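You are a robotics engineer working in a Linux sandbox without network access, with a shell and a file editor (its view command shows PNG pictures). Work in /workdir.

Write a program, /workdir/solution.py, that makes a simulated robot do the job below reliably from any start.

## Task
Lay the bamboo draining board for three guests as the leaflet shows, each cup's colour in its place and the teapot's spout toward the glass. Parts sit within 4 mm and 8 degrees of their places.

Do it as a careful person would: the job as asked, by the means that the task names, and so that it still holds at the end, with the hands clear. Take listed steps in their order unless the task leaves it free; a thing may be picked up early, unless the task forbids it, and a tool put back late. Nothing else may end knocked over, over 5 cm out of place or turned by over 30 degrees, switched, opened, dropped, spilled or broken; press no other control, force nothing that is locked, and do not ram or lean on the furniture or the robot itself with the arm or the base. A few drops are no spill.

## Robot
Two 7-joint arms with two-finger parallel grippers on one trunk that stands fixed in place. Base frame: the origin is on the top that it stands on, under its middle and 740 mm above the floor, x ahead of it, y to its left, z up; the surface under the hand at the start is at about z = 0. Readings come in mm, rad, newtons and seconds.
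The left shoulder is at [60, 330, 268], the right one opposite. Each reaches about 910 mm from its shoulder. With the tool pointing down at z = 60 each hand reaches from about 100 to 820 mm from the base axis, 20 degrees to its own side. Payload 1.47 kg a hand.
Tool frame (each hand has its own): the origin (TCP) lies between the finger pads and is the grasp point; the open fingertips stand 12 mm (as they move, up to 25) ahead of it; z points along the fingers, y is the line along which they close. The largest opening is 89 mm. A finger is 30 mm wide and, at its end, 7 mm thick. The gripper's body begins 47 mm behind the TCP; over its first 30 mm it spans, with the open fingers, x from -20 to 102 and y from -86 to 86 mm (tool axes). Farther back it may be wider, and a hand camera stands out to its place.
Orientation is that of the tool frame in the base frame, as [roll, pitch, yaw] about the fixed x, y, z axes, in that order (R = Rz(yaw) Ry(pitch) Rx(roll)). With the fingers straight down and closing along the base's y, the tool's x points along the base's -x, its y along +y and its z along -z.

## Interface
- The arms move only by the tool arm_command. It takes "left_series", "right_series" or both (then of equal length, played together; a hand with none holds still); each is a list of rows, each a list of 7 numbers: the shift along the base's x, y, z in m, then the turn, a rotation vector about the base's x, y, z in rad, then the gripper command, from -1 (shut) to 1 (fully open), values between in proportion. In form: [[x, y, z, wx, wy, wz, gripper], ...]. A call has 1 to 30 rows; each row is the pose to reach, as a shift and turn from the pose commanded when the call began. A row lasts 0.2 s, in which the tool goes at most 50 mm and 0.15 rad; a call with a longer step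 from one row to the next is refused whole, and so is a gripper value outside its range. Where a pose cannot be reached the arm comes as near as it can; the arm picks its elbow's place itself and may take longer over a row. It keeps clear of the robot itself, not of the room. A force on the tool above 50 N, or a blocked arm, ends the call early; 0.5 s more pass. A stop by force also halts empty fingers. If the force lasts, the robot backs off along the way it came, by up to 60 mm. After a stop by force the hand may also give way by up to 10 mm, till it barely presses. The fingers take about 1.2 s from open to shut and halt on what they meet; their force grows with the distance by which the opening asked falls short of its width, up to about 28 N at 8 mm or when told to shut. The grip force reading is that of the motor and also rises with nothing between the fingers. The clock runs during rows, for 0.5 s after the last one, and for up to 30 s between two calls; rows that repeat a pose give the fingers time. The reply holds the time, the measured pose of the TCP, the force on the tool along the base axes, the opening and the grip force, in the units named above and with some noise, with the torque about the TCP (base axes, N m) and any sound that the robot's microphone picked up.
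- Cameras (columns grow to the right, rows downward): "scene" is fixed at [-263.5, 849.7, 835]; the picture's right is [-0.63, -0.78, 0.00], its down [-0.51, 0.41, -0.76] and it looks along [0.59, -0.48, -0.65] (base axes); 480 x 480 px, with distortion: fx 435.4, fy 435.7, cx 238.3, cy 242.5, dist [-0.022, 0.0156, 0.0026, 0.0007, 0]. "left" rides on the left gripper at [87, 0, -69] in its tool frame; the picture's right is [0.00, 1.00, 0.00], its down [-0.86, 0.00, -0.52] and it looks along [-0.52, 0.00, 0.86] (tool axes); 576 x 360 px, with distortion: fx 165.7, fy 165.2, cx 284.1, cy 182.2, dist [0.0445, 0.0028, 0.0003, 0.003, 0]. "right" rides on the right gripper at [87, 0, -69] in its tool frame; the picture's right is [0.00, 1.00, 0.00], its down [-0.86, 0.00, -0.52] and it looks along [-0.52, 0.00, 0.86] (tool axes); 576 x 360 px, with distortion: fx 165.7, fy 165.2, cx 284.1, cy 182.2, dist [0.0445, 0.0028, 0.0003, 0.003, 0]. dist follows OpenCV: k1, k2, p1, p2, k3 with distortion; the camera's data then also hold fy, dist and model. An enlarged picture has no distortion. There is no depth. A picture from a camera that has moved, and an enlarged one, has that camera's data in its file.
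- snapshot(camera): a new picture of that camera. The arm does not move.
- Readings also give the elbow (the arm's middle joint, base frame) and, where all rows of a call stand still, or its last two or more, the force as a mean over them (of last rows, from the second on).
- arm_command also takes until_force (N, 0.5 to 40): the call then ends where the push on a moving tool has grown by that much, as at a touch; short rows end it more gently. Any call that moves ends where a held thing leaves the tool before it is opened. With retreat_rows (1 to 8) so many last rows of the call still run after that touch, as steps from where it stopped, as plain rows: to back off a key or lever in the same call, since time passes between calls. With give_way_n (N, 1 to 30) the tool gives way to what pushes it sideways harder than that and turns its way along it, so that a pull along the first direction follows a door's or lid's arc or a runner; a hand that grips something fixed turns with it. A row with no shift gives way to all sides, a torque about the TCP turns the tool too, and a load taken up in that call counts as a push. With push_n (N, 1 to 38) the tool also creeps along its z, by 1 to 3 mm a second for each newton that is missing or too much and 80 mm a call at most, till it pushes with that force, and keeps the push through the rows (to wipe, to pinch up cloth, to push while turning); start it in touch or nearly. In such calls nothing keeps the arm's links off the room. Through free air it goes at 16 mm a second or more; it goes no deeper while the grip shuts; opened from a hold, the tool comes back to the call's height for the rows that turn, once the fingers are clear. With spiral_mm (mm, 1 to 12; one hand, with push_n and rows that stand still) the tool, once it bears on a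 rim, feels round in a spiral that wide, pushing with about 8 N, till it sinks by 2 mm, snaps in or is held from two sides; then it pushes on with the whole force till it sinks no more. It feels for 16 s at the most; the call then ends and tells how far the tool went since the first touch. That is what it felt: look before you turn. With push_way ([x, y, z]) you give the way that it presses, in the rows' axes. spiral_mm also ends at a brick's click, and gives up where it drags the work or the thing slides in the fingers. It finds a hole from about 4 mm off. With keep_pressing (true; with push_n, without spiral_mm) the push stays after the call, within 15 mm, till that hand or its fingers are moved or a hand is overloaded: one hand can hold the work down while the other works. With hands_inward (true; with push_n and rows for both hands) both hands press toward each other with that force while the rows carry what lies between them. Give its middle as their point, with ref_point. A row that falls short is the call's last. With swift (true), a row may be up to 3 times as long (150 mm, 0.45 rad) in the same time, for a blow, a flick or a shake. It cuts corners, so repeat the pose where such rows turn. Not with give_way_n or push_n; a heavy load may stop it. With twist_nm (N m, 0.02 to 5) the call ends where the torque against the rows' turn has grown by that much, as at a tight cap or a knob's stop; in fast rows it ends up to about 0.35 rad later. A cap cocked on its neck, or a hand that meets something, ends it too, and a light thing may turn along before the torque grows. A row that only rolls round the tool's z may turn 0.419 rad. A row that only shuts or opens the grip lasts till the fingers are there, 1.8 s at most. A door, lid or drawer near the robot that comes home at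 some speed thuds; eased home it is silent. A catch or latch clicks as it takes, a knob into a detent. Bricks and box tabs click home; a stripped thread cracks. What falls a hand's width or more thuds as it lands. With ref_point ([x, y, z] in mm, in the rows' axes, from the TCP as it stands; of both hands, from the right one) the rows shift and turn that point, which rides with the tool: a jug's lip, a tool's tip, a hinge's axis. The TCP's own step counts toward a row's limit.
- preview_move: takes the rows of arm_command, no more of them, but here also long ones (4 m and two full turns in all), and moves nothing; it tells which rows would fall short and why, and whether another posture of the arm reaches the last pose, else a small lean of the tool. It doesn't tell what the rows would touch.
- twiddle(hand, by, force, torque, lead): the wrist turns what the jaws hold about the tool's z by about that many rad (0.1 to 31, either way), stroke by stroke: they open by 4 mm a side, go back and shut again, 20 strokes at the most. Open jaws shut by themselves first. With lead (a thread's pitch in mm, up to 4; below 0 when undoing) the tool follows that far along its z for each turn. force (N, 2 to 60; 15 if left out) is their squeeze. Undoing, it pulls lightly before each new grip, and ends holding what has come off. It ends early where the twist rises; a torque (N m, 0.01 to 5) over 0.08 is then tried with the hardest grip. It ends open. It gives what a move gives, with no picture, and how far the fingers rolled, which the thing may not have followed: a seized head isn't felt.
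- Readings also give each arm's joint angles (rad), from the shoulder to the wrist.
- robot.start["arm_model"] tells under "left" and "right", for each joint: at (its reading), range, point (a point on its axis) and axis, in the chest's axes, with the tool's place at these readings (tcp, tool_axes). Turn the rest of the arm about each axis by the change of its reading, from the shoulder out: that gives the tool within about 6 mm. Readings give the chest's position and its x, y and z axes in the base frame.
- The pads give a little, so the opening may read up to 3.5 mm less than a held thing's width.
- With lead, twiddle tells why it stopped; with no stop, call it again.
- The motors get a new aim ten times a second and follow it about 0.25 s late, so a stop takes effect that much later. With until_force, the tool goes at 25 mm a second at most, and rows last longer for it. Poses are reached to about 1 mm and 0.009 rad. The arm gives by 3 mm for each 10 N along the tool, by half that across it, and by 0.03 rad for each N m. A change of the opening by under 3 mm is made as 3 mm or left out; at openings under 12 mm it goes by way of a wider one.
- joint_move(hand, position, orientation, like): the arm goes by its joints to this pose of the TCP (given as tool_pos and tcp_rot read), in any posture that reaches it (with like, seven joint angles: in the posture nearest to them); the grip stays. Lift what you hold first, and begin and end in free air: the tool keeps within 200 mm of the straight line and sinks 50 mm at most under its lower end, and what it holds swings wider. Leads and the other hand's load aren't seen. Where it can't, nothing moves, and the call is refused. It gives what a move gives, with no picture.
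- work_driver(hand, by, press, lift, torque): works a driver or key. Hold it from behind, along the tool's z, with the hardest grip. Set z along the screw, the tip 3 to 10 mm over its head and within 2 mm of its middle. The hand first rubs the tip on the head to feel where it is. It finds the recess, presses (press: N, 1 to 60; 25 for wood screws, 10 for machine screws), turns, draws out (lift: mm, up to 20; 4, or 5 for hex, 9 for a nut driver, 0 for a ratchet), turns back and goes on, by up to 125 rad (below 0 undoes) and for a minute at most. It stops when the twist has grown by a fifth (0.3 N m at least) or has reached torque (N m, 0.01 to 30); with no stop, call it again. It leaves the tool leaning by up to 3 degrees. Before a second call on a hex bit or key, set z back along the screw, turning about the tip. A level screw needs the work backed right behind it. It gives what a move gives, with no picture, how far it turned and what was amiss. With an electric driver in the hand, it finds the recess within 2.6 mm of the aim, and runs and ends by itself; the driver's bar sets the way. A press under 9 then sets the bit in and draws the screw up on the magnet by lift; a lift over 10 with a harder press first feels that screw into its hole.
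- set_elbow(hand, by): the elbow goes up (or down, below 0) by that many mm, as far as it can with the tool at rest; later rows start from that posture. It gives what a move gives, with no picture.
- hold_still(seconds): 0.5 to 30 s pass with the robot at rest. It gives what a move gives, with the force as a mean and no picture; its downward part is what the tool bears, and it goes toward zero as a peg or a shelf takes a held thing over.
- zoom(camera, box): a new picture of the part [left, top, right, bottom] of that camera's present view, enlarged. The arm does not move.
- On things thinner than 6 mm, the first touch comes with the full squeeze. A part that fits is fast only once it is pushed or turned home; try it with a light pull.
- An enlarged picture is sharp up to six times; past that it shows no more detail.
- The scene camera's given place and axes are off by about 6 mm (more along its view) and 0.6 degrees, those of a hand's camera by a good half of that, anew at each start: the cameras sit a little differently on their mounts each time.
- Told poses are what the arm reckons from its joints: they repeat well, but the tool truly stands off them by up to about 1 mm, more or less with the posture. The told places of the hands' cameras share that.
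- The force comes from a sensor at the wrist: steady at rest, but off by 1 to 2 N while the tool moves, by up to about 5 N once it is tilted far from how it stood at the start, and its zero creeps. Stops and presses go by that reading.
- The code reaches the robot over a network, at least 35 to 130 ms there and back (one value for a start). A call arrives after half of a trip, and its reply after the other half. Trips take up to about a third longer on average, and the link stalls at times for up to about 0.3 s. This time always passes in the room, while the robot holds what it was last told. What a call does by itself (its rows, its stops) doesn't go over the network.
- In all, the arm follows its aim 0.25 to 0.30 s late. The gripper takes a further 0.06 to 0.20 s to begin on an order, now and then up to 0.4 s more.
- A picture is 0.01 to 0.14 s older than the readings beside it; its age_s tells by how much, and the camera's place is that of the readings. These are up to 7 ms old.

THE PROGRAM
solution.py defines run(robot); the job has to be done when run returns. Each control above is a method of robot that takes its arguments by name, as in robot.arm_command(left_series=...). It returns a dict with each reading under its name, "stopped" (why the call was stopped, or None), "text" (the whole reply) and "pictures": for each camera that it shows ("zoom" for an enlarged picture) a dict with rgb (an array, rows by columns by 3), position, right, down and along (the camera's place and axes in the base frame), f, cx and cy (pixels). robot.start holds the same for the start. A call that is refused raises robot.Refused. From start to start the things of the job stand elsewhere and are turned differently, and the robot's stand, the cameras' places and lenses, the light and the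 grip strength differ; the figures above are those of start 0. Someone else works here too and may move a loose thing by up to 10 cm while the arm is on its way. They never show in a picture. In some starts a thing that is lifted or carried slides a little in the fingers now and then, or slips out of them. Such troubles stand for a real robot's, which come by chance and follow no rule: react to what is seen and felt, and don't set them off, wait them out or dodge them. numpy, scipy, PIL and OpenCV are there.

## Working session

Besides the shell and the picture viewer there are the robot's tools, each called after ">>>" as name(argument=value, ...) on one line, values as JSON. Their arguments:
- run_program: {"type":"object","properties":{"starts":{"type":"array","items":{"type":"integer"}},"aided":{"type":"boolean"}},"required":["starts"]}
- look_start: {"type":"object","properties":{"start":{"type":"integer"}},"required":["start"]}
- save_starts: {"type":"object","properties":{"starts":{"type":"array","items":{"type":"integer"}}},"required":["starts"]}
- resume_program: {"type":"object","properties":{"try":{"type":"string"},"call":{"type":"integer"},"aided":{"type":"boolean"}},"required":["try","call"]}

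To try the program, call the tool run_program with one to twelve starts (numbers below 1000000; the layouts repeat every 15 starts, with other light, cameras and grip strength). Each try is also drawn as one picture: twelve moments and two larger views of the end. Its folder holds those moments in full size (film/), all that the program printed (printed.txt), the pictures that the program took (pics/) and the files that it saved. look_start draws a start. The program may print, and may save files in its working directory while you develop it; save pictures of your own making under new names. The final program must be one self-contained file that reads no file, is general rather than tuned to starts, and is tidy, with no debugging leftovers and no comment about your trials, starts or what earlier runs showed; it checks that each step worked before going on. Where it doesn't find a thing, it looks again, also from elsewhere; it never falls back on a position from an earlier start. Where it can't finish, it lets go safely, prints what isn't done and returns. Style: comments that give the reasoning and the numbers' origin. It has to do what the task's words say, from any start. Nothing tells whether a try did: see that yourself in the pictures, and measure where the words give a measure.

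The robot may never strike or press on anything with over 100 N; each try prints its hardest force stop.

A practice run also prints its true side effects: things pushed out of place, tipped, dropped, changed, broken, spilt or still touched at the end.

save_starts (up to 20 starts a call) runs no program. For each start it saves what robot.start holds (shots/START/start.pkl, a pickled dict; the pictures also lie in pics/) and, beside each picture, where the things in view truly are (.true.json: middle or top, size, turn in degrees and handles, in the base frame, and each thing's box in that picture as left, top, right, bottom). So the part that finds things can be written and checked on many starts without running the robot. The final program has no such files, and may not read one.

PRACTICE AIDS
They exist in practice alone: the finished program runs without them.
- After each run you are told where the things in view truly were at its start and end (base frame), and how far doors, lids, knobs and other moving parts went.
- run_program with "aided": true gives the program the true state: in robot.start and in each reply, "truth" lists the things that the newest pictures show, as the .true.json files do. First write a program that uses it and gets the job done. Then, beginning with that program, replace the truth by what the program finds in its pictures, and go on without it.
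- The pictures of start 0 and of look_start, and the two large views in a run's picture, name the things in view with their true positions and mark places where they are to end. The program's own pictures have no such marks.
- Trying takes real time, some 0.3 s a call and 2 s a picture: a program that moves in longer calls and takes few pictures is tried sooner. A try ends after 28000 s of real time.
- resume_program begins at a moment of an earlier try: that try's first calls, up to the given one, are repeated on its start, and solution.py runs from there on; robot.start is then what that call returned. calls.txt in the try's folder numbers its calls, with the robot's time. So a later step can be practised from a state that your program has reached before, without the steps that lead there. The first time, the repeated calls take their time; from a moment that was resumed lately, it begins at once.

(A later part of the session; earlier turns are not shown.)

```bash
cd /workdir && cat src/30_vision.py src/40_arm.py
```

```text
# ---------------------------------------------------------------------------
# Seeing.  Everything is found by its edges: they hold under any light.
# ---------------------------------------------------------------------------

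def camera_pose(picture):
    axes = np.array([picture["right"], picture["down"], picture["along"]]).T
    return pose_of(picture["position"], Rotation.from_matrix(axes).as_rotvec())


def slopes(image, blur):
    smooth = cv2.GaussianBlur(image, (0, 0), blur)
    return cv2.Sobel(smooth, cv2.CV_32F, 1, 0, scale=1 / 8), cv2.Sobel(smooth, cv2.CV_32F, 0, 1, scale=1 / 8)


def faint_slope(squares):
    """The slope at which an edge counts half.  Most pixels show plain surfaces, so the median is the grain's."""
    return 0.5 + 2.5 * np.sqrt(np.median(squares))


class View:
    """An enlarged (and so undistorted) picture of a hand camera."""

    def __init__(self, picture, tool, opening, mount):
        self.rgb = picture["rgb"]
        self.tool, self.told = tool, camera_pose(picture)
        self.camera = self.told @ mount
        self.f, self.centre = picture["f"], np.array([picture["cx"], picture["cy"]])
        gx, gy = slopes(self.rgb.astype(np.float32), 1.0)
        self.faint = faint_slope((gx ** 2 + gy ** 2).sum(axis=2))
        self.free = np.zeros(self.rgb.shape[:2], np.uint8)
        self.free[3:-3, 3:-3] = 1
        for box in finger_boxes(opening) + HAND_BOXES[:1]:
            self.hide(self.free, apply(tool, corners(box)))

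    @property
    def eye(self):
        return self.camera[:3, 3]

    def project(self, points):
        """Pixels and depths of points of the base frame."""
        local = (points - self.eye) @ self.camera[:3, :3]
        depth = local[..., 2]
        return self.centre + self.f * local[..., :2] / np.maximum(depth, 1e-3)[..., None], depth

    def hide(self, mask, points):
        """Clear the part of the mask that the hull of these points covers."""
        pixels, depth = self.project(points)
        if (depth > 5).sum() > 2:
            hull = cv2.convexHull(np.round(pixels[depth > 5]).astype(np.int32))
            cv2.fillConvexPoly(mask, hull, 0)
            cv2.polylines(mask, [hull], True, 0, 7)

    def behind(self, hulls):
        """The same view, less what the given bodies hide."""
        other = object.__new__(View)
        other.__dict__.update(self.__dict__, free=self.free.copy())
        for hull in hulls:
            other.hide(other.free, hull)
        return other

    def shows(self, points):
        pixels, depth = self.project(points)
        height, width = self.free.shape
        column = np.clip(np.round(pixels[..., 0]), 0, width - 1).astype(int)
        row = np.clip(np.round(pixels[..., 1]), 0, height - 1).astype(int)
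        return (depth > 10) & (self.free[row, column] > 0)

    def across(self, outline, offsets):
        """The colour slopes across and along an outline, at these pixel offsets to its side."""
        pixels = self.project(outline[:, :3])[0]
        along = self.project(outline[:, :3] + 0.1 * outline[:, 3:6])[0] - pixels
        along /= np.linalg.norm(along, axis=1, keepdims=True) + 1e-12
        left = np.c_[along[:, 1], -along[:, 0]]
        spots = (pixels[:, None] + offsets[None, :, None] * left[:, None]).astype(np.float32)
        # The slopes are worked out afresh for just this patch, since a survey holds a hundred pictures at once.
        x0, y0 = np.maximum(spots.min(axis=(0, 1)) - 5, 0).astype(int).tolist()
        x1, y1 = (spots.max(axis=(0, 1)) + 7).astype(int)
        gx, gy = (cv2.remap(g, spots[..., 0] - x0, spots[..., 1] - y0, cv2.INTER_LINEAR)
                  for g in slopes(self.rgb[y0:y1, x0:x1].astype(np.float32), 1.0))
        return (gx * left[:, None, :1] + gy * left[:, None, 1:],
                gx * along[:, None, :1] + gy * along[:, None, 1:], left)

    def probe(self, outline, reach):
        """For each edge point in sight, the picture's nearest edge within reach (mm).

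        Gives the points, how their pixels move across the edge as they move,
        the pixel offsets to the edges found, and weights.
        """
        outline = outline[self.shows(outline[:, :3])]
        if len(outline) == 0:
            return np.zeros((0, 3)), np.zeros((0, 3)), np.zeros(0), np.zeros(0)
        pixels, depth = self.project(outline[:, :3])
        span = np.clip(reach * self.f / depth, 1.5, 60)
        offsets = np.arange(-np.ceil(span.max()) - 1, np.ceil(span.max()) + 2)
        slope, _, left = self.across(outline, offsets)
        size = np.linalg.norm(slope, axis=2)
        inner = size[:, 1:-1]
        peak = (inner >= size[:, :-2]) & (inner > size[:, 2:]) & (np.abs(offsets[1:-1]) <= span[:, None])
        peak &= slope[:, 1:-1].sum(axis=2) * outline[:, 6:] >= 0
        best = (inner * peak * np.exp(-(offsets[1:-1] / span[:, None]) ** 2)).argmax(axis=1)
        rows = np.arange(len(outline))
        before, at, after = (size[rows, best + k] for k in range(3))
        found = peak[rows, best]
        offset = offsets[best + 1] + found * 0.5 * (before - after) / np.minimum(before - 2 * at + after, -1e-9)
        ray = (pixels - self.centre) / self.f
        rate = (self.f / depth)[:, None] * np.c_[left, -(left * ray).sum(axis=1)] @ self.camera[:3, :3].T
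        return outline[:, :3], rate, offset * found, found * at ** 2 / (at ** 2 + self.faint ** 2)

    def agreement(self, outline):
        """For each edge point in sight: near 1 on an edge of its direction, near 0 by chance."""
        outline = outline[self.shows(outline[:, :3])]
        if len(outline) == 0:
            return np.zeros(0)
        across, along, _ = self.across(outline, np.array([-0.5, 0.0, 0.5]))
        across, along = (across ** 2).sum(axis=(1, 2)), (along ** 2).sum(axis=(1, 2))
        return (across - along) / (across + along + 3 * self.faint ** 2)

    def from_above(self, grid):
        """The edges on a level grid of points, and how much this picture counts at each.

        An edge is a complex number of up to unit size at twice its normal's
        angle, which makes it the same whichever side is the brighter.
        """
        step = grid[0, 1, 0] - grid[0, 0, 0]
        pixels, depth = self.project(grid)
        rise = self.eye[2] - grid[0, 0, 2]
        # Pixels to a grid step, in the direction that perspective shortens most.
        detail = step * self.f * rise / np.maximum(depth * np.linalg.norm(grid - self.eye, axis=2), 1)
        weight = ndimage.minimum_filter(self.shows(grid), 5) * np.clip(1.4 * detail - 0.4, 0, 1)
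        if not weight.any():
            return 0.0, 0.0
        image = cv2.GaussianBlur(self.rgb.astype(np.float32), (0, 0), 0.4 * np.median(detail[weight > 0]))
        gx, gy = slopes(cv2.remap(image, pixels.astype(np.float32), None, cv2.INTER_LINEAR), 0.7)
        squares = (gx ** 2 + gy ** 2).sum(axis=2)
        return weight * ((gx + 1j * gy) ** 2).sum(axis=2) / (squares + faint_slope(squares[weight > 0]) ** 2), weight


def edge_map(views, grid):
    """The mean of the pictures' edges on a level grid.  Only edges at that height agree between pictures."""
    total, weights = np.zeros(grid.shape[:2], np.complex64), np.full(grid.shape[:2], 0.3)
    for view in views:
        shown = ndimage.binary_dilation(view.shows(grid[::12, ::12]))
        if shown.any():
            part = tuple(slice(12 * cut.start, 12 * cut.stop) for cut in ndimage.find_objects(shown.astype(int))[0])
            edges, weight = view.from_above(grid[part])
            total[part] += edges
            weights[part] += weight
    return total / weights.astype(np.float32)


def search(shape, views, area, count, floor=0.0, yaws=None):
    """The likeliest poses of a shape that stands upright on a floor, within an area (x0, x1, y0, y1)."""
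    step, edges = shape.grain, shape.plan
    reach = np.hypot(edges[:, 0], edges[:, 1]).max()
    margin = int(reach / step) + 4
    xs, ys = (low + step * (np.arange(fft.next_fast_len(int((high - low) / step) + 2 * margin + 1)) - margin)
              for low, high in (area[:2], area[2:]))
    grid = np.stack(np.broadcast_arrays(xs, ys[:, None], floor + edges[0, 2]), axis=2)
    spectrum = fft.fft2(edge_map(views, grid))
    if yaws is None:
        # In turns that move the farthest edge by two grid steps; a teapot's rim is round like a cup's.
        yaws = np.arange(0, shape.period, 2 * step / reach) if shape.period and shape.tubes is None else [0.0]
    best, best_yaw = np.full(spectrum.shape, -1.0), np.zeros(spectrum.shape)
    for yaw in yaws:
        turned = carried(upright(0, 0, 0, yaw), edges)
        columns, rows = np.round(turned[:, :2] / step).astype(int).T
        template = np.zeros_like(spectrum)
        np.add.at(template, (rows, columns), -(turned[:, 3] + 1j * turned[:, 4]) ** 2)
        score = fft.ifft2(spectrum * fft.fft2(template).conj()).real
        best_yaw[score > best] = yaw
        best = np.maximum(best, score)
    best[(ys < area[2]) | (ys > area[3])] = -1
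    best[:, (xs < area[0]) | (xs > area[1])] = -1
    peaks = np.argwhere((best == ndimage.maximum_filter(best, 21)) & (best > 0.05 * len(edges)))
    return [upright(xs[column], ys[row], floor, best_yaw[row, column])
            for row, column in sorted(peaks, key=lambda peak: -best[tuple(peak)])[:count]]


def robust_step(jacobian, offset, weight, spread, so_far, scale):
    """One Gauss-Newton step that disregards offsets well over scale (pixels).

    spread tells how far each unknown is likely to lie from its first guess,
    and so_far how far it has gone already.
    """
    step, trust = np.zeros(len(spread)), weight
    for _ in range(6):
        weighted = jacobian.T * trust
        step = np.linalg.solve(weighted @ jacobian + np.diag(1 / spread ** 2),
                               weighted @ offset - so_far / spread ** 2)
        trust = weight / (1 + ((offset - jacobian @ step) / scale) ** 2) ** 2
    return step


def rigid_jacobian(points, rate, origin):
    return np.c_[rate, np.cross(points - origin, rate)]


def fit(shape, pose, views, spread, reaches=(2.5, 1.5, 1.0, 0.6)):
    """The pose, near the given one, at which a shape's edges lie on those of the pictures."""
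    spread, so_far = np.maximum(spread * (1, 1, 1, 1, 1, shape.period > 0), 1e-6), np.zeros(6)
    for reach in reaches if views else ():
        points, rate, offset, weight = (np.concatenate(column) for column in zip(
            *(view.probe(shape.outline_from(pose, view.eye), reach) for view in views)))
        if weight.sum() < 5:
            break
        scale = np.maximum(0.6, 0.4 * reach * np.linalg.norm(rate, axis=1))
        step = robust_step(rigid_jacobian(points, rate, pose[:3, 3]), offset, weight, spread, so_far, scale)
        pose, so_far = nudged(pose, step), so_far + step
    return pose


def support(shape, pose, views):
    """How well the pictures bear a pose out (0 to 1), and how much of the shape they show (1: all, once)."""
    outlines = [shape.outline_from(pose, view.eye) for view in views]
    values = np.concatenate([view.agreement(outline) for view, outline in zip(views, outlines)])
    return (values.mean() if len(values) else 0.0), len(values) / len(outlines[0])


def showing(shape, pose, views):
    return [view for view in views if view.shows(apply(pose, shape.plan[::4, :3])).any()]


def spout_turned(shape, pose, views):
    """The teapot's pose turned so that its spout and handle lie on those of the pictures."""
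    def score(turned):
        values = np.concatenate([view.agreement(shape.tube_outline(turned, view.eye)) for view in views])
        return values.sum() / (len(values) + 30)
    return max((pose @ upright(0, 0, 0, yaw) for yaw in np.radians(np.arange(0, 360, 2))), key=score)


# How far a fit may go along and about x, y and z: on its floor, at any height, or tipped as well.
FLAT = np.array([3, 3, 0, 0, 0, 0.05])
UPRIGHT = np.array([3, 3, 3, 0, 0, 0.05])
ASKEW = np.array([3, 3, 3, 0.1, 0.1, 0.05])


def best_fit(shape, guesses, views, freedom, reaches=(2.5, 1.5, 1.0, 0.6)):
    """The best pose that a fit reaches from these guesses, its support, and how much of it shows."""
    best = None, 0.0, 0.0
    for guess in guesses if views else []:
        if shape.tubes is not None:
            guess = spout_turned(shape, fit(shape, guess, views, freedom, reaches), views)
        pose = shape.turned_like(fit(shape, guess, views, freedom, reaches), guess)
        score, seen = support(shape, pose, views)
        if best[0] is None or score > best[1]:
            best = pose, score, seen
    return best


def tipped_ways(shape, pose, eye):
    """Guesses that look alike from this eye, for a part that leans on its seat's edge or has slid in the fingers.

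    A rim is 3 mm wide, so a fit from farther off than 2 mm would take one of its edges for the other.
    """
    top = pose_of((0, 0, shape.edges[0, 2]))
    sight = eye - (pose @ top)[:3, 3]
    return [nudged(pose @ top, (*(sight * rise / sight[2]), *turn, 0)) @ inverse(top) for rise in (-8, -4, 0, 4, 8)
            for turn in ((0, 0), (0.15, 0), (-0.15, 0), (0, 0.15), (0, -0.15))]


def tint_inside(shape, pose, views):
    """A cup's colour as in TINTS.  Its rim often glares white, its inside does not."""
    points = apply(pose, np.vstack([circle(share * shape.width / 2, shape.height)[:, :3] for share in (0.2, 0.4, 0.6)]))
    colours = np.vstack([view.rgb[rows, columns] for view in views
                         for columns, rows in [np.round(view.project(points[view.shows(points)])[0]).astype(int).T]])
    colours = colours[colours.max(axis=1) < 250]
    return np.median(np.diff(np.log(colours + 10.0)), axis=0) if len(colours) else np.array(TINTS["white"])


def fit_mount(board, pose, views):
    """How a hand camera truly sits on its mount, from views of the board with the wrist turned.

    The board lies level at a known height, which gives the camera's height and
    tilt; that it must not seem to move as the wrist turns gives the rest.
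    """
    # The mount is said to be off by some 4 mm and 0.35 degrees.
    spread = np.array([50, 50, 1e-6, 1e-6, 1e-6, 0.1, 4, 4, 5, 0.007, 0.007, 0.007])
    mount, so_far = np.eye(4), np.zeros(12)
    for reach in (12, 8, 6, 4, 3, 2, 1.5, 1, 0.7):
        blocks = []
        for view in views:
            view.camera = view.told @ mount
            points, rate, offset, weight = view.probe(board.outline_from(pose, view.eye), reach)
            of_camera = -rigid_jacobian(points, rate, view.eye) @ np.kron(np.eye(2), view.told[:3, :3])
            blocks.append((np.c_[rigid_jacobian(points, rate, pose[:3, 3]), of_camera], offset, weight))
        jacobian, offset, weight = (np.concatenate(column) for column in zip(*blocks))
        scale = np.maximum(0.6, 0.4 * reach * np.linalg.norm(jacobian[:, :3], axis=1))
        step = robust_step(jacobian, offset, weight, spread, so_far, scale)
        pose, mount, so_far = nudged(pose, step[:6]), nudged(mount, step[6:]), so_far + step
    for view in views:
        view.camera = view.told @ mount
    return mount, pose



# ---------------------------------------------------------------------------
# The arms.
# ---------------------------------------------------------------------------

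FULL_OPENING = 88.9
# From robot.start["arm_model"]: the links, and where the wrist's centre lies from the TCP.
UPPER_ARM, FOREARM, WRIST_BACK, WRIST_ASIDE = 297.7, 351.2, 247.0, 76.0
ARM_SPAN = (140.0, 644.0)  # shoulder to wrist: its 134 to 649 mm less a margin
MAX_TWIST = 2.9            # the last joint ends at 3.05
LINK_RADIUS = 65.0


class Trouble(Exception):
    """A step did not work.  The job goes on from what is seen next."""


class OutOfReach(Trouble):
    pass


class NoRoom(Trouble):
    pass


def fingertip(opening):
    """How far the fingertips stand ahead of the TCP.

    They swing on 55 mm links: 12 mm when wide open, 25 mm when nearly shut.
    """
    return np.sqrt(55 ** 2 - ((opening - 17) / 2) ** 2) - 29.6


def finger_boxes(opening):
    """Both fingers with their linkage, as boxes in the tool frame (from side views)."""
    inner, tip = opening / 2, fingertip(opening)
    one = [(-15, 15, inner, inner + 7, tip - 12, tip),
           (-15, 15, inner, inner + 15, tip - 42, tip - 12),
           (-13, 13, inner - 2, inner + 22, tip - 56, tip - 42),
           (-10, 10, inner - 8, inner + 36, tip - 68, tip - 54),
           (-10, 10, inner - 8, 57 + opening / 3, tip - 90, tip - 66)]
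    return one + [(x0, x1, -y1, -y0, z0, z1) for x0, x1, y0, y1, z0, z1 in one]


# The gripper's body in two steps, the block on its back, the camera, its bracket and the wrist.
HAND_BOXES = [(-26, 26, -52, 52, -85, -47), (-38, 38, -52, 52, -180, -85), (-57, -33, -17, 17, -127, -85),
              (66, 102, -22, 22, -90, -47), (38, 90, -12, 12, -135, -75), (-48, 48, -48, 48, -300, -180)]


@cache
def hand_points(opening):
    """Points at most 14 mm apart all over the hand, in the tool frame."""
    points = []
    for box in finger_boxes(opening) + HAND_BOXES:
        low, high = np.array(box[::2]), np.array(box[1::2])
        grid = np.array(list(itertools.product(*(np.linspace(a, b, int((b - a) / 14) + 2) for a, b in zip(low, high)))))
        points.append(grid[((grid == low) | (grid == high)).any(axis=1)])
    return np.vstack(points)


def tool_pose(position, heading, lean=0.0):
    """The tool pointing down, its camera looking along heading.

    lean tips it about the line along which the fingers close, so the pads stay
    upright; above 0 it brings the camera's side down.
    """
    return upright(*position, heading) @ pose_of(turn=(0, np.pi - lean, 0))


class Arm:
    """One arm with its gripper and camera.

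    A stance is (radius, azimuth, height, twist, lean) about the arm's own
    column; twist is 0 with the camera on the far side.  With the elbow on top
    each of these is close to one joint's work, so a move by the joints passes
    through blends of the two stances.
    """

    def __init__(self, robot, side):
        self.robot, self.side = robot, side
        self.outward = 1 if side == "left" else -1
        start = robot.start
        self.shoulder = np.array(start["arm_model"][side]["point"][0]) + start["chest position"]
        self.lens = start["pictures"][side]
        self.mount = np.eye(4)
        self.read(start)
        self.aim, self.asked = self.pose, self.opening
        self.camera_on_tool = inverse(self.pose) @ camera_pose(self.lens)

    def read(self, reply):
        self.pose = pose_of(reply[self.side + "_tool_pos"],
                            Rotation.from_euler("xyz", reply[self.side + "_tcp_rot"]).as_rotvec())
        self.opening = reply[self.side + "_grip_width"]
        self.stopped = reply["stopped"]
        self.time, self.reply = reply["time_s"], reply  #D

    @property
    def is_empty(self):
        """Fingers with nothing between them reach the opening that they are asked for."""
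        return self.opening < self.asked + 1 or "left the tool" in (self.stopped or "")

    def stance_of(self, tool):
        x, y = tool[:2, 3] - self.shoulder[:2]
        azimuth = np.arctan2(y, x)
        twist = wrap(np.arctan2(-tool[0, 1], tool[1, 1]) - azimuth - np.pi)
        return np.array([np.hypot(x, y), azimuth, tool[2, 3], twist, np.arctan2(-tool[2, 0], -tool[2, 2])])

    def tool_at(self, stance):
        radius, azimuth, height, twist, lean = stance
        x, y = self.shoulder[:2] + radius * np.array([np.cos(azimuth), np.sin(azimuth)])
        return tool_pose((x, y, height), azimuth + np.pi + twist, lean)

    def wrist_at(self, tool):
        behind = apply(tool, (0, 0, -WRIST_BACK))
        home = (self.shoulder - behind) * (1, 1, 0)
        home -= tool[:3, 2] * (home @ tool[:3, 2])
        return behind + WRIST_ASIDE * home / np.linalg.norm(home)

    def slack(self, tool):
        """How far the wrist is inside its reach at this pose; below 0 if it is outside."""
        span = np.linalg.norm(self.wrist_at(tool) - self.shoulder)
        return min(span - ARM_SPAN[0], ARM_SPAN[1] - span)

    def link_points(self, tool):
        """The elbow and the forearm's middle, for a pose within reach."""
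        wrist = self.wrist_at(tool)
        span = np.linalg.norm(wrist - self.shoulder)
        ahead = (wrist - self.shoulder) / span
        outward = (tool[:3, 3] - self.shoulder) * (1, 1, 0)
        over = np.cross(np.cross(outward, UP), ahead)
        along = (span ** 2 + UPPER_ARM ** 2 - FOREARM ** 2) / (2 * span)
        elbow = self.shoulder + along * ahead + np.sqrt(UPPER_ARM ** 2 - along ** 2) * over / np.linalg.norm(over)
        return np.array([elbow, (elbow + wrist) / 2])

    def arrive(self, reply, tool):
        """Take a move's readings; tells whether it ran to its end."""
        self.read(reply)
        # Poses are reached to about 1 mm; after a stop or a shortfall the robot counts from where it is.
        arrived = self.stopped is None and np.linalg.norm(self.pose[:3, 3] - tool[:3, 3]) < 4
        self.aim = tool if arrived else self.pose
        return arrived

    def swing(self, tool):
        """Go by the joints, to the posture with the elbow on top: rows would let it drift sideways."""
        _, azimuth, _, twist, _ = self.stance_of(tool)
        # The right arm is the left one's mirror image, so its joints count the other way.
        like = [-self.outward * azimuth, 0.0, 0.0, 2.0, 0.0, 1.2, self.outward * twist]
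        try:
            reply = self.robot.joint_move(hand=self.side, position=tool[:3, 3].tolist(), like=[float(angle) for angle in like],
                                          orientation=Rotation.from_matrix(tool[:3, :3]).as_euler("xyz").tolist())
        except self.robot.Refused:
            raise OutOfReach(f"the {self.side} arm finds no way") from None
        if not self.arrive(reply, tool):
            raise Trouble(f"the {self.side} arm stopped on its way")

    def rows(self, tool, step):
        """A straight way to this pose, in rows of at most step (mm) and 0.1 rad."""
        shift = tool[:3, 3] - self.aim[:3, 3]
        turn = Rotation.from_matrix(tool[:3, :3] @ self.aim[:3, :3].T).as_rotvec()
        count = min(30, 1 + int(max(np.linalg.norm(shift) / step, np.linalg.norm(turn) / 0.1)))
        grip = float(np.clip(2 * self.asked / FULL_OPENING - 1, -1, 1))
        return {self.side + "_series": [[*(shift * k / count / 1000).tolist(), *(turn * k / count).tolist(), grip]
                                        for k in range(1, count + 1)]}

    def reaches(self, tool):
        return "every row is in reach" in self.robot.preview_move(**self.rows(tool, 45))["text"]

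    def slide(self, tool, step=40.0, **options):
        """Go straight to a pose; tells whether the hand got there."""
        return self.arrive(self.robot.arm_command(**self.rows(tool, step), **options), tool)

    def grip(self, opening):
        self.asked = opening
        if abs(opening - self.opening) > 1:
            self.slide(self.aim)

    def zoom(self, box):
        picture = self.robot.zoom(camera=self.side, box=[int(round(side)) for side in box])["pictures"]["zoom"]
        return View(picture, self.pose, self.opening, self.mount)

    def look_wide(self, times):
        """The picture's upper two thirds (the hand fills the rest), in parts enlarged so many times."""
        height, width = np.array(self.lens["rgb"].shape[:2]) / times
        return [self.zoom([column * width, row * height, (column + 1) * width, (row + 1) * height])
                for row in range(int(np.ceil(times * 2 / 3))) for column in range(times)]

    def look_at(self, points):
        """A list of one picture, enlarged just enough to hold these points; empty if they are out of sight."""
        local = apply(inverse(self.pose @ self.camera_on_tool @ self.mount), points)
        local = local[local[:, 2] > 10]
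        if len(local) == 0:
            return []
        ray = np.clip(local[:, :2] / local[:, 2:], -2, 2)
        ray *= 1 + self.lens["dist"][0] * (ray ** 2).sum(axis=1, keepdims=True)
        pixels = ray * self.lens["f"] + (self.lens["cx"], self.lens["cy"])
        size = np.array(self.lens["rgb"].shape[1::-1], float)
        # The gripper's body fills the lowest sixth of the picture.
        low, high = np.maximum(pixels.min(axis=0), 0), np.minimum(pixels.max(axis=0), size * (1, 5 / 6))
        if (high - low).min() < 3:
            return []
        half = size / 2 * max(1 / 6, *((high - low) / size))
        middle = np.clip((low + high) / 2, half, size - half)
        return [self.zoom([*(middle - half), *(middle + half)])]
```

```bash
cd /workdir && cat src/50_scene.py src/60_planner.py
```

```text
# ---------------------------------------------------------------------------
# What stands where.
# ---------------------------------------------------------------------------

# Support for a pose: bare wood gives up to 0.3, a round thing of another kind
# up to 0.6, and the thing itself from 0.6 in deep shade to nearly 1.
THERE, FOUND, SURE = 0.4, 0.5, 0.8


class Thing:
    """A thing with the pose that it was last seen in, kept relative to whatever carries it."""

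    def __init__(self, name, shape, pose=None, base=None, seat=None, sink=0.0):
        self.name, self.kind, self.base, self.seat, self.sink = name, shape, base, seat, sink
        self.shape = shape  # its kind, unless it lies on its side
        self.carrier, self.offset = None, pose

    @property
    def pose(self):
        return self.offset if self.carrier is None else self.carrier.pose @ self.offset

    def put(self, pose, carrier=None):
        self.carrier, self.offset = carrier, pose if carrier is None else inverse(carrier.pose) @ pose

    def swap(self, other):
        self.carrier, self.offset, other.carrier, other.offset = other.carrier, other.offset, self.carrier, self.offset

    @property
    def has_fallen(self):
        return self.shape is not self.kind

    def stand_up(self):
        """Count it as an upright part again, wherever it is."""
        self.shape, self.offset = self.kind, self.offset @ self.shape.stands

    @property
    def goal(self):
        return self.base.pose @ self.seat

    def sits(self, pose):
        """Seats leave 1.2 mm of play and are 5 mm deep or more, so a part on a seat's edge stands high or askew."""
        error = inverse(self.goal) @ self.shape.turned_like(pose, self.goal)
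        return (np.hypot(*error[:2, 3]) < 3 and -4 < error[2, 3] < 2.5
                and tilt_of(error) < np.radians(3.5) and abs(yaw_of(error)) < np.radians(5))

    @property
    def is_home(self):
        return self.base is None or (self.carrier is self.base and self.base.is_home and self.sits(self.pose))

    def seen_at(self, pose):
        """In its seat a part stands on the seat's floor, which is known better than a picture tells."""
        if self.base.is_home and not self.has_fallen and self.sits(pose):
            self.put(upright(*pose[:2, 3], self.goal[2, 3], yaw_of(pose)), self.base)
        else:
            self.put(pose)

    @property
    def points(self):
        return apply(self.pose, np.vstack(self.shape.hulls))

    @property
    def surround(self):
        """What a picture of it should hold."""
        return 1.2 * self.points - 0.2 * self.points.mean(axis=0)

    def blocks(self):
        """Its body in the base frame, as rows like those of Shape.body with the yaw added."""
        pose, rows = self.pose, []
        for (x, y, length, width, rounding, top, slant), hull in zip(self.shape.body, self.shape.hulls):
            askew = top / 2 * np.sin(tilt_of(pose))
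            rows.append((*apply(pose, (x, y, top / 2))[:2], length, width, rounding + askew,
                         apply(pose, hull)[:, 2].max(), slant, yaw_of(pose)))
        return rows


def gap(points, blocks):
    """The least distance from these points to the blocks, which are solid down to the table; 100 mm at most."""
    def sideways(points, blocks):
        x, y, length, width, rounding, _, slant, yaw = blocks.T
        dx, dy, cos, sin = points[:, :1] - x, points[:, 1:2] - y, np.cos(yaw), np.sin(yaw)
        along, across = dx * cos + dy * sin, dy * cos - dx * sin - slant * points[:, 2:]
        return np.maximum(np.hypot(np.maximum(abs(along) - length, 0), np.maximum(abs(across) - width, 0)) - rounding, 0)

    middle = points.mean(axis=0, keepdims=True)
    near = blocks[sideways(middle, blocks)[0] < np.linalg.norm(points - middle, axis=1).max() + 100]
    return np.hypot(sideways(points, near), np.maximum(points[:, 2:] - near[:, 5], 0)).min(initial=100.0)


def around(pose, reach):
    x, y = pose[:2, 3]
    return x - reach, x + reach, y - reach, y + reach


class Scene:
    def __init__(self):
        self.stand, self.wall = Thing("stand", STAND, np.eye(4)), Thing("wall", WALL)
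        self.board, self.leaflet = Thing("board", BOARD), Thing("leaflet", LEAFLET)
        named = {"board": self.board}
        for name, shape, base, place, sink in STEPS:
            named[name] = Thing(name, shape, None, named[base], upright(*place), sink)
        self.parts = [named[step[0]] for step in STEPS]
        self.table = None
        self.begun = False  # until a part has been picked up, all are on the table

    def lay_out(self, board):
        self.board.put(board)
        y = board[1, 3]
        self.wall.put(upright(0, y + TABLE_HALF))
        self.table = (0, TABLE_FRONT, y - TABLE_HALF + 20, y + TABLE_HALF - 20)

    def known(self, *but):
        return [thing for thing in (self.stand, self.wall, self.board, self.leaflet, *self.parts)
                if thing.offset is not None and thing not in but]

    def blocks(self, *but):
        return np.array([row for thing in self.known(*but) for row in thing.blocks()])

    def lost(self):
        return [part for part in self.parts if part.offset is None]

    def loose(self):
        return [part for part in self.parts if part.offset is not None and part.carrier is None]

    def forget(self, thing):
        """Whatever stood on it is no longer known either."""
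        for part in self.parts:
            if part.carrier is thing:
                self.forget(part)
        thing.put(None)
        thing.shape = thing.kind

    def unhidden(self, thing, views):
        """These views, less what other things hide of this one: only what stands higher than its edges can."""
        level = apply(thing.pose, thing.shape.edges[:, :3])[:, 2].min()
        hulls = [apply(other.pose, hull) for other in self.known(thing, self.wall) for hull in other.shape.hulls]
        hulls = [np.maximum(hull, (-np.inf, -np.inf, level)) for hull in hulls if hull[:, 2].max() > level + 1]
        return [view.behind(hulls) for view in views]

    def measure(self, thing, views, reach, freedom):
        """The best pose within reach (mm) of where a thing is thought to be, its support, and how much of it shows."""
        if not views:
            return thing.pose, 0.0, 0.0
        shape, guess = thing.shape, thing.pose
        views = self.unhidden(thing, views)
        best = best_fit(shape, [guess], views, freedom)
        if best[1] < SURE and best[2] > 0:
            guesses = search(shape, views, around(guess, reach), 2, guess[2, 3])
            guesses = [shape.turned_like(pose, guess) for pose in guesses]
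            if freedom is ASKEW:
                guesses += [tipped for pose in (guess, *guesses[:1]) for tipped in tipped_ways(shape, pose, views[0].eye)]
            other = best_fit(shape, guesses, views, freedom)
            # A sliver of an outline fits anywhere, so another pose must show enough and be clearly better.
            if other[1] > best[1] + 0.08 and other[2] > min(0.3, best[2]):
                best = other
        log("   measure", dump("measure", views, name=thing.name, guess=guess, result=best, freedom=freedom, held=isinstance(thing.carrier, Arm)), thing.name, "moved", (best[0] - guess)[:3, 3], "tilt", np.degrees(tilt_of(best[0])), "yaw", np.degrees(wrap(yaw_of(best[0]) - yaw_of(guess))), "sup", best[1], "seen", best[2], true_error(thing, best[0]))  #D
        return best

    def guesses(self, kind, views, area, count):
        """(shape, pose, freedom) for where parts of a kind may be: on the table, or on the board and what is laid on it."""
        board, outline = np.array(self.board.blocks()), self.board.points
        x0, y0 = np.maximum(area[::2], outline[:, :2].min(axis=0))
        x1, y1 = np.minimum(area[1::2], outline[:, :2].max(axis=0))
        # An outline is still found from 3 mm above or below, so levels 6 mm apart miss nothing.
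        seats = [part.goal[2, 3] + up for part in self.parts if part.kind is kind and part.base.is_home for up in (0, 6)]
        levels = {6 * round(level / 6) - 1 for level in (29, 35, 41, 47, *seats)} if self.begun and x0 < x1 and y0 < y1 else ()
        for shape in (kind, FALLEN[kind]) if self.begun and kind in FALLEN else (kind,):
            found = [(pose, FLAT) for pose in search(shape, views, area, count) if gap(pose[None, :3, 3], board) > 0]
            found += [(pose, ASKEW) for level in levels for pose in search(shape, views, (x0, x1, y0, y1), 2, level)]
            for pose, freedom in found:
                if shape is kind:
                    yield shape, pose, freedom
                else:
                    # From above, its two ends look much alike, and from aside its outline is some millimetres off.
                    for end in (0, np.pi):
                        yield shape, fit(shape, pose @ upright(0, 0, 0, end), showing(shape, pose, views), 3 * FLAT, (8, 5, 3)), FLAT

    def find(self, things, views, area):
        """Give poses to these lost parts: the best borne out among those that stand clear of all else."""
        candidates = []
        for kind, count in Counter(thing.kind for thing in things).items():
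            for shape, pose, freedom in self.guesses(kind, views, area, 3 + 2 * count):
                pose, score, seen = best_fit(shape, [pose], showing(shape, pose, views), freedom)
                if score > FOUND and seen > 0.5:
                    # A longer outline is less likely to match by chance, or to match a part of something else.
                    candidates.append((score * np.sqrt(len(shape.edges)), kind, shape, pose))
        log("   candidates", [(round(c[0] / np.sqrt(len(c[2].edges)), 2), c[1] is not c[2], c[3][:3, 3].round().tolist()) for c in candidates] if len(things) < 4 else "")  #D
        for _, kind, shape, pose in sorted(candidates, key=lambda candidate: -candidate[0]):
            for thing in [thing for thing in things if thing.kind is kind and thing.offset is None][:1]:
                # Its middle, from just above where a seat would hold it, must be free of all else.
                core = np.maximum(np.vstack([shape.hulls[0] * 0.7, (0, 0, 0)]), (-np.inf, -np.inf, thing.sink + 2))
                if gap(apply(pose, core), self.blocks()) > 0:
                    thing.shape = shape
                    thing.put(pose)
        for shape in (AROMA_CUP, TASTING_CUP):
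            self.sort_by_colour([thing for thing in things if thing.shape is shape], views)
        for thing in things:
            if thing.offset is not None:
                thing.seen_at(thing.pose)
        log("   find", dump("find", views, area=area, names=[thing.name for thing in things], known={thing.name: thing.pose for thing in self.known()}), [(thing.name, None if thing.pose is None else thing.pose[:3, 3].round().tolist()) for thing in things])  #D

    @staticmethod
    def sort_by_colour(cups, views):
        """Share out the poses among these cups of one shape so that each gets the one of its colour."""
        found = [(cup.offset, cup.carrier, tint_inside(cup.shape, cup.pose, views)) for cup in cups if cup.offset is not None]
        order = min(itertools.permutations(cups, len(found)), key=lambda order: sum(
            np.linalg.norm(tint - TINTS[cup.name.split()[0]]) for cup, (_, _, tint) in zip(order, found)))
        for cup in cups:
            cup.put(None)
        for cup, (offset, carrier, _) in zip(order, found):
            cup.offset, cup.carrier = offset, carrier

    def find_leaflet(self, views):
        """It stands beyond the board and faces the robot; its lower edge leads to it."""
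        x, y = self.board.pose[:2, 3]
        guesses = search(LEAFLET, views, (x + 110, TABLE_FRONT, y - 300, y + 300), 3, yaws=-np.pi / 2 + np.arange(-0.5, 0.5, 0.02))
        pose, score, _ = best_fit(LEAFLET, guesses, views, FLAT * 7, (30, 20, 12, 8, 5, 3, 2))
        log("   leaflet", pose[:3, 3] if pose is not None else None, score)  #D
        if score > THERE:
            self.leaflet.put(pose)


# ---------------------------------------------------------------------------
# Choosing the arm, the grip and the way.
# ---------------------------------------------------------------------------

OPEN_TO_PICK, OPEN_TO_LEAVE = 14, 10  # wider than the part, both sides together
HOVER = 60.0                          # of the fingertips or a part's foot over their aim, for a first look
RELAY = 2.5                           # the cost of setting a part down on its way
TALL = 200.0                          # the stand, the leaflet and the wall are taller, the parts lower
LEANS = (0.0, 0.17, -0.17, 0.35, -0.35, 0.52, -0.52)


def grips_for(shape):
    """The tool's poses in a part's frame, each with a cost for being less than the plain one."""
    # The teapot is held by its belly, with the spout toward the camera or away from it.
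    angles = [end + off for end in (0, np.pi) for off in (0, 0.4, -0.4)] if shape is TEAPOT else [0.0]
    # A coaster can be held toward one end, as far as the 30 mm pads stay on it.
    shifts = (0, 17, -17, 34, -34) if shape is COASTER else [0]
    for lean, angle, shift in itertools.product(LEANS, angles, shifts):
        # A leaning finger is set so that the part's axis runs slantwise over its pad from near the lower corner.
        aside = 20 * np.sin(lean)
        height = shape.tips + (15 - abs(aside)) * abs(np.sin(lean))
        grip = tool_pose((shift, 0, height), angle, lean) @ pose_of((-aside, 0, -fingertip(shape.width)))
        yield 6 * abs(lean) + abs(np.sin(angle)) + (shift / 25) ** 2, grip


def slanted_grip(shape):
    """For a part on its side: the tool leans 45 degrees toward its mouth, and as far the other way once it stands.

    The pads' lower corners then lie 19 mm under their middles, and the camera
    comes down to 39 mm under the TCP, so the pads go 38 mm up the part.
    """
    x, _, z = apply(shape.stands, (0, 0, 38))
    return tool_pose((x, 0, max(z, 23)), 0, -np.pi / 4) @ pose_of((0, 0, 12 - fingertip(shape.width)))


def hover_height(shape):
    return shape.height - shape.tips + HOVER


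@dataclass
class Plan:
    cost: float
    arm: Arm = None
    pick: np.ndarray = None  # the tool's pose on the part
    spot: np.ndarray = None  # where on the table the part goes first; None if it goes straight to its place or onto its foot


class Planner:
    def __init__(self, scene, arms):
        self.scene, self.arms = scene, arms
        self.refused = []  # (arm, tool pose) that the robot turned out not to reach

    def link_room(self, arm, tool):
        """The robot keeps its links off itself but not off the wall or the leaflet."""
        tall = [row for thing in (self.scene.wall, self.scene.leaflet) if thing.offset is not None for row in thing.blocks()]
        return gap(arm.link_points(tool), np.array(tall)) - LINK_RADIUS

    def berth(self, arm, points):
        """How far these points of a hand lie beyond where the robot may refuse to go, for fear of meeting itself.

        Its previews keep up to 80 mm off a column's axis, and 135 mm off the other arm's from the shoulder up.
        """
        return min((np.hypot(*(points[:, :2] - other.shoulder[:2]).T)
                    - np.where((other is not arm) & (points[:, 2] > 200), 135, 80)).min() for other in self.arms)

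    def strain(self, arm, tool, rise, opening, blocks):
        """How awkward it is to come down to this pose from so far above it; infinite if it can't be done."""
        slack = min(arm.slack(tool), arm.slack(raised(tool, rise)))
        twist = abs(arm.stance_of(tool)[3])
        if slack < 0 or twist > MAX_TWIST or any(
                other is arm and apart(pose, tool) < 12 and np.abs(pose - tool)[:3, :3].max() < 0.3
                for other, pose in self.refused):
            return np.inf
        points = apply(tool, hand_points(round(opening)))
        # What is lower than the fingertips is what the part stands on.
        room = min(gap(points, blocks[blocks[:, 5] > points[:, 2].min() - 0.5]), self.link_room(arm, tool),
                   gap(arm.wrist_at(tool)[None], blocks[blocks[:, 5] < TALL]) - LINK_RADIUS)
        berth = min(self.berth(arm, points), self.berth(arm, points + rise * UP))
        if room < 3 or berth < -20 or points[:, 2].min() < 1:
            return np.inf
        return ((max(0, 15 - room) / 10) ** 2 + (max(0, 40 - slack) / 30) ** 2
                + (max(0, 10 - berth) / 8) ** 2 + 0.05 * twist ** 2)

    def best_turn(self, arm, thing, pose, grip, rise, opening):
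        """The strain and the tool's pose for the best of the ways round in which the part is the same."""
        blocks = self.scene.blocks(thing)
        tools = [pose @ upright(0, 0, 0, turn) @ grip for turn in np.arange(0, 6.28, thing.shape.period or np.pi / 12)]
        return min(((self.strain(arm, tool, rise, opening, blocks), tool) for tool in tools), key=lambda pair: pair[0])

    def best_place(self, arm, thing, goal, grip):
        return self.best_turn(arm, thing, goal, grip, thing.sink + HOVER, thing.shape.width + OPEN_TO_LEAVE)

    def picks(self, thing, pose):
        """All workable (cost, arm, grip, tool) for the part at this pose, the best first."""
        shape = thing.shape
        options = [(cost + strain, arm, grip, tool) for arm in self.arms for cost, grip in grips_for(shape)
                   for strain, tool in [self.best_turn(arm, thing, pose, grip, hover_height(shape), shape.width + OPEN_TO_PICK)]]
        return sorted((option for option in options if option[0] < np.inf), key=lambda option: option[0])

    def best_move(self, thing, picks, goal):
        best = Plan(np.inf)
        for cost, arm, grip, tool in picks:
            if cost >= best.cost:
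                break
            cost += self.best_place(arm, thing, goal, grip)[0]
            if cost < best.cost:
                best = Plan(cost, arm, tool)
        return best

    def free_spots(self, thing, arms):
        """Open places on the table, those first that lie at a handy distance (400 mm) for these arms."""
        x0, x1, y0, y1 = self.scene.table
        blocks, spots = self.scene.blocks(thing), []
        for x, y in itertools.product(np.arange(x0 + 80, x1 - 150, 30), np.arange(y0 + 80, y1 - 80, 30)):
            room = gap(np.array([(x, y, 0)]), blocks) - thing.shape.radius
            if room > 25:
                stretch = max(abs(np.hypot(*(arm.shoulder[:2] - (x, y))) - 400) for arm in arms)
                spots.append((max(stretch, 80) + 4 * max(0, 45 - room), x, y))
        chosen = []
        for _, x, y in sorted(spots):
            if all(apart(spot, upright(x, y)) > 80 for spot in chosen):
                chosen.append(upright(x, y))
        turns = np.arange(0, thing.shape.period, np.pi / 3) if thing.shape.period else [0.0]
        return [spot @ upright(0, 0, 0, turn) for spot in chosen[:4] for turn in turns]

    def plan_for(self, thing):
        """Straight to its place if that is easy, else by way of the table, to change the grip or the hand."""
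        picks = self.picks(thing, levelled(thing.pose))
        best = self.best_move(thing, picks, thing.goal)
        if picks and best.cost > 4:
            for spot in self.free_spots(thing, [picks[0][1]]) + self.free_spots(thing, self.arms):
                first = self.best_move(thing, picks, spot)
                if first.cost + RELAY < best.cost:
                    cost = first.cost + RELAY + self.best_move(thing, self.picks(thing, spot), thing.goal).cost
                    if cost < best.cost:
                        best = Plan(cost, first.arm, first.pick, spot)
        return best

    def plan_upright(self, thing):
        """Stand a fallen part up where it lies, or first carry it to where there is room for that."""
        shape, blocks = thing.shape, self.scene.blocks(thing)

        def from_here(pose):
            tool = pose @ slanted_grip(shape)
            return min((Plan(self.strain(arm, tool, hover_height(shape), shape.width + OPEN_TO_PICK, blocks), arm, tool)
                        for arm in self.arms), key=lambda plan: plan.cost)

        best, picks = from_here(levelled(thing.pose)), self.picks(thing, levelled(thing.pose))
        for spot in self.free_spots(thing, [picks[0][1]]) if picks and best.cost > RELAY else []:
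            first = self.best_move(thing, picks, spot)
            cost = first.cost + RELAY + from_here(spot).cost
            if cost < best.cost:
                best = Plan(cost, first.arm, first.pick, spot)
        return best

    def plan(self, thing):
        """The coasters are all alike, so the loose one that is easiest to move takes this one's part."""
        twins = [part for part in self.scene.parts if part is thing or (
            part.shape is thing.shape is COASTER and part.offset is not None and not part.is_home)]
        plans = []
        for twin in twins:
            thing.swap(twin)
            plans.append((self.plan_upright(thing) if thing.has_fallen else self.plan_for(thing), twin))
            thing.swap(twin)
        best, twin = min(plans, key=lambda pair: pair[0].cost)
        if best.cost == np.inf:
            raise NoRoom(f"no hand has room to move the {thing.name}")
        thing.swap(twin)
        return best

    def plan_aside(self, thing):
        """To some open place on the table."""
        picks = self.picks(thing, levelled(thing.pose))
        for spot in self.free_spots(thing, [picks[0][1]]) if picks else []:
            best = self.best_move(thing, picks, spot)
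            if best.arm is not None and apart(spot, thing.pose) > 80:
                return Plan(best.cost, best.arm, best.pick, spot)
        raise Trouble(f"no hand has room to move the {thing.name} aside")

    def way(self, arm, goal):
        """Stances that lead to a pose over everything, and no higher than needed: a part that slips falls less far.

        The first is straight over the hand and the last straight over the goal.
        """
        held = [thing for thing in self.scene.parts if thing.carrier is arm]
        # Someone may have moved a loose part by up to 100 mm, and a lost one may be anywhere, even on the board.
        unsure = [drum(part.shape.radius + 100, part.points[:, 2].max(), *part.pose[:2, 3]) for part in self.scene.loose()]
        unsure += [drum(2000, BOARD_TOP + part.shape.height) for part in self.scene.lost()]
        blocks = np.vstack([self.scene.blocks(*held), *((*block, 0) for block in unsure)])
        points = np.vstack([hand_points(round(arm.opening)),
                            *(apply(thing.offset, np.vstack(thing.shape.hulls)) for thing in held)])

        tall = blocks[:, 5] > TALL

        def tall_room(tool):
            """Off what can't be passed over; the robot's berth has a margin of its own, and gets 20 mm's credit."""
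            hand = apply(tool, points)
            return min(gap(hand, blocks[tall]), self.berth(arm, hand) + 20)

        tight = [(tool, tall_room(tool)) for tool in (arm.aim, goal)]

        def is_clear(tool, room):
            # Where a way begins or ends close to something tall, the room need only grow from there.
            needed = min(room, *(least - 1 + apart(tool, end) / 8 for end, least in tight))
            return (arm.slack(tool) >= -3 and gap(apply(tool, points), blocks[~tall]) >= room
                    and tall_room(tool) >= needed and self.link_room(arm, tool) >= 2)

        def clear(a, b, room):
            change = np.abs(b - a)
            count = 2 + int((change[0] + a[0] * change[1] + change[2] + 100 * change[3] + 300 * change[4]) / 20)
            return all(is_clear(arm.tool_at(stance), room) for stance in np.linspace(a, b, count))

        ends = np.array([arm.stance_of(arm.aim), arm.stance_of(goal)])
        # To get round the leaflet or away from the wall, go at a middling radius, if that saves 90 mm of height.
        options = sorted(itertools.product(np.arange(ends[:, 2].min(), 460, 15), (0, 430, 330)),
                         key=lambda option: option[0] + 90 * bool(option[1]))
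        for room, (height, radius) in itertools.product((20, 10, 2), options):
            first, last = np.maximum(ends, (-np.inf, -np.inf, height, -np.inf, -np.inf))
            stances = [first, *(np.array([radius, *end[1:]]) for end in (first, last) if radius), last]
            if all(clear(a, b, room) for a, b in zip(stances, stances[1:])):
                return stances
        raise OutOfReach(f"no clear way for the {arm.side} hand")
```

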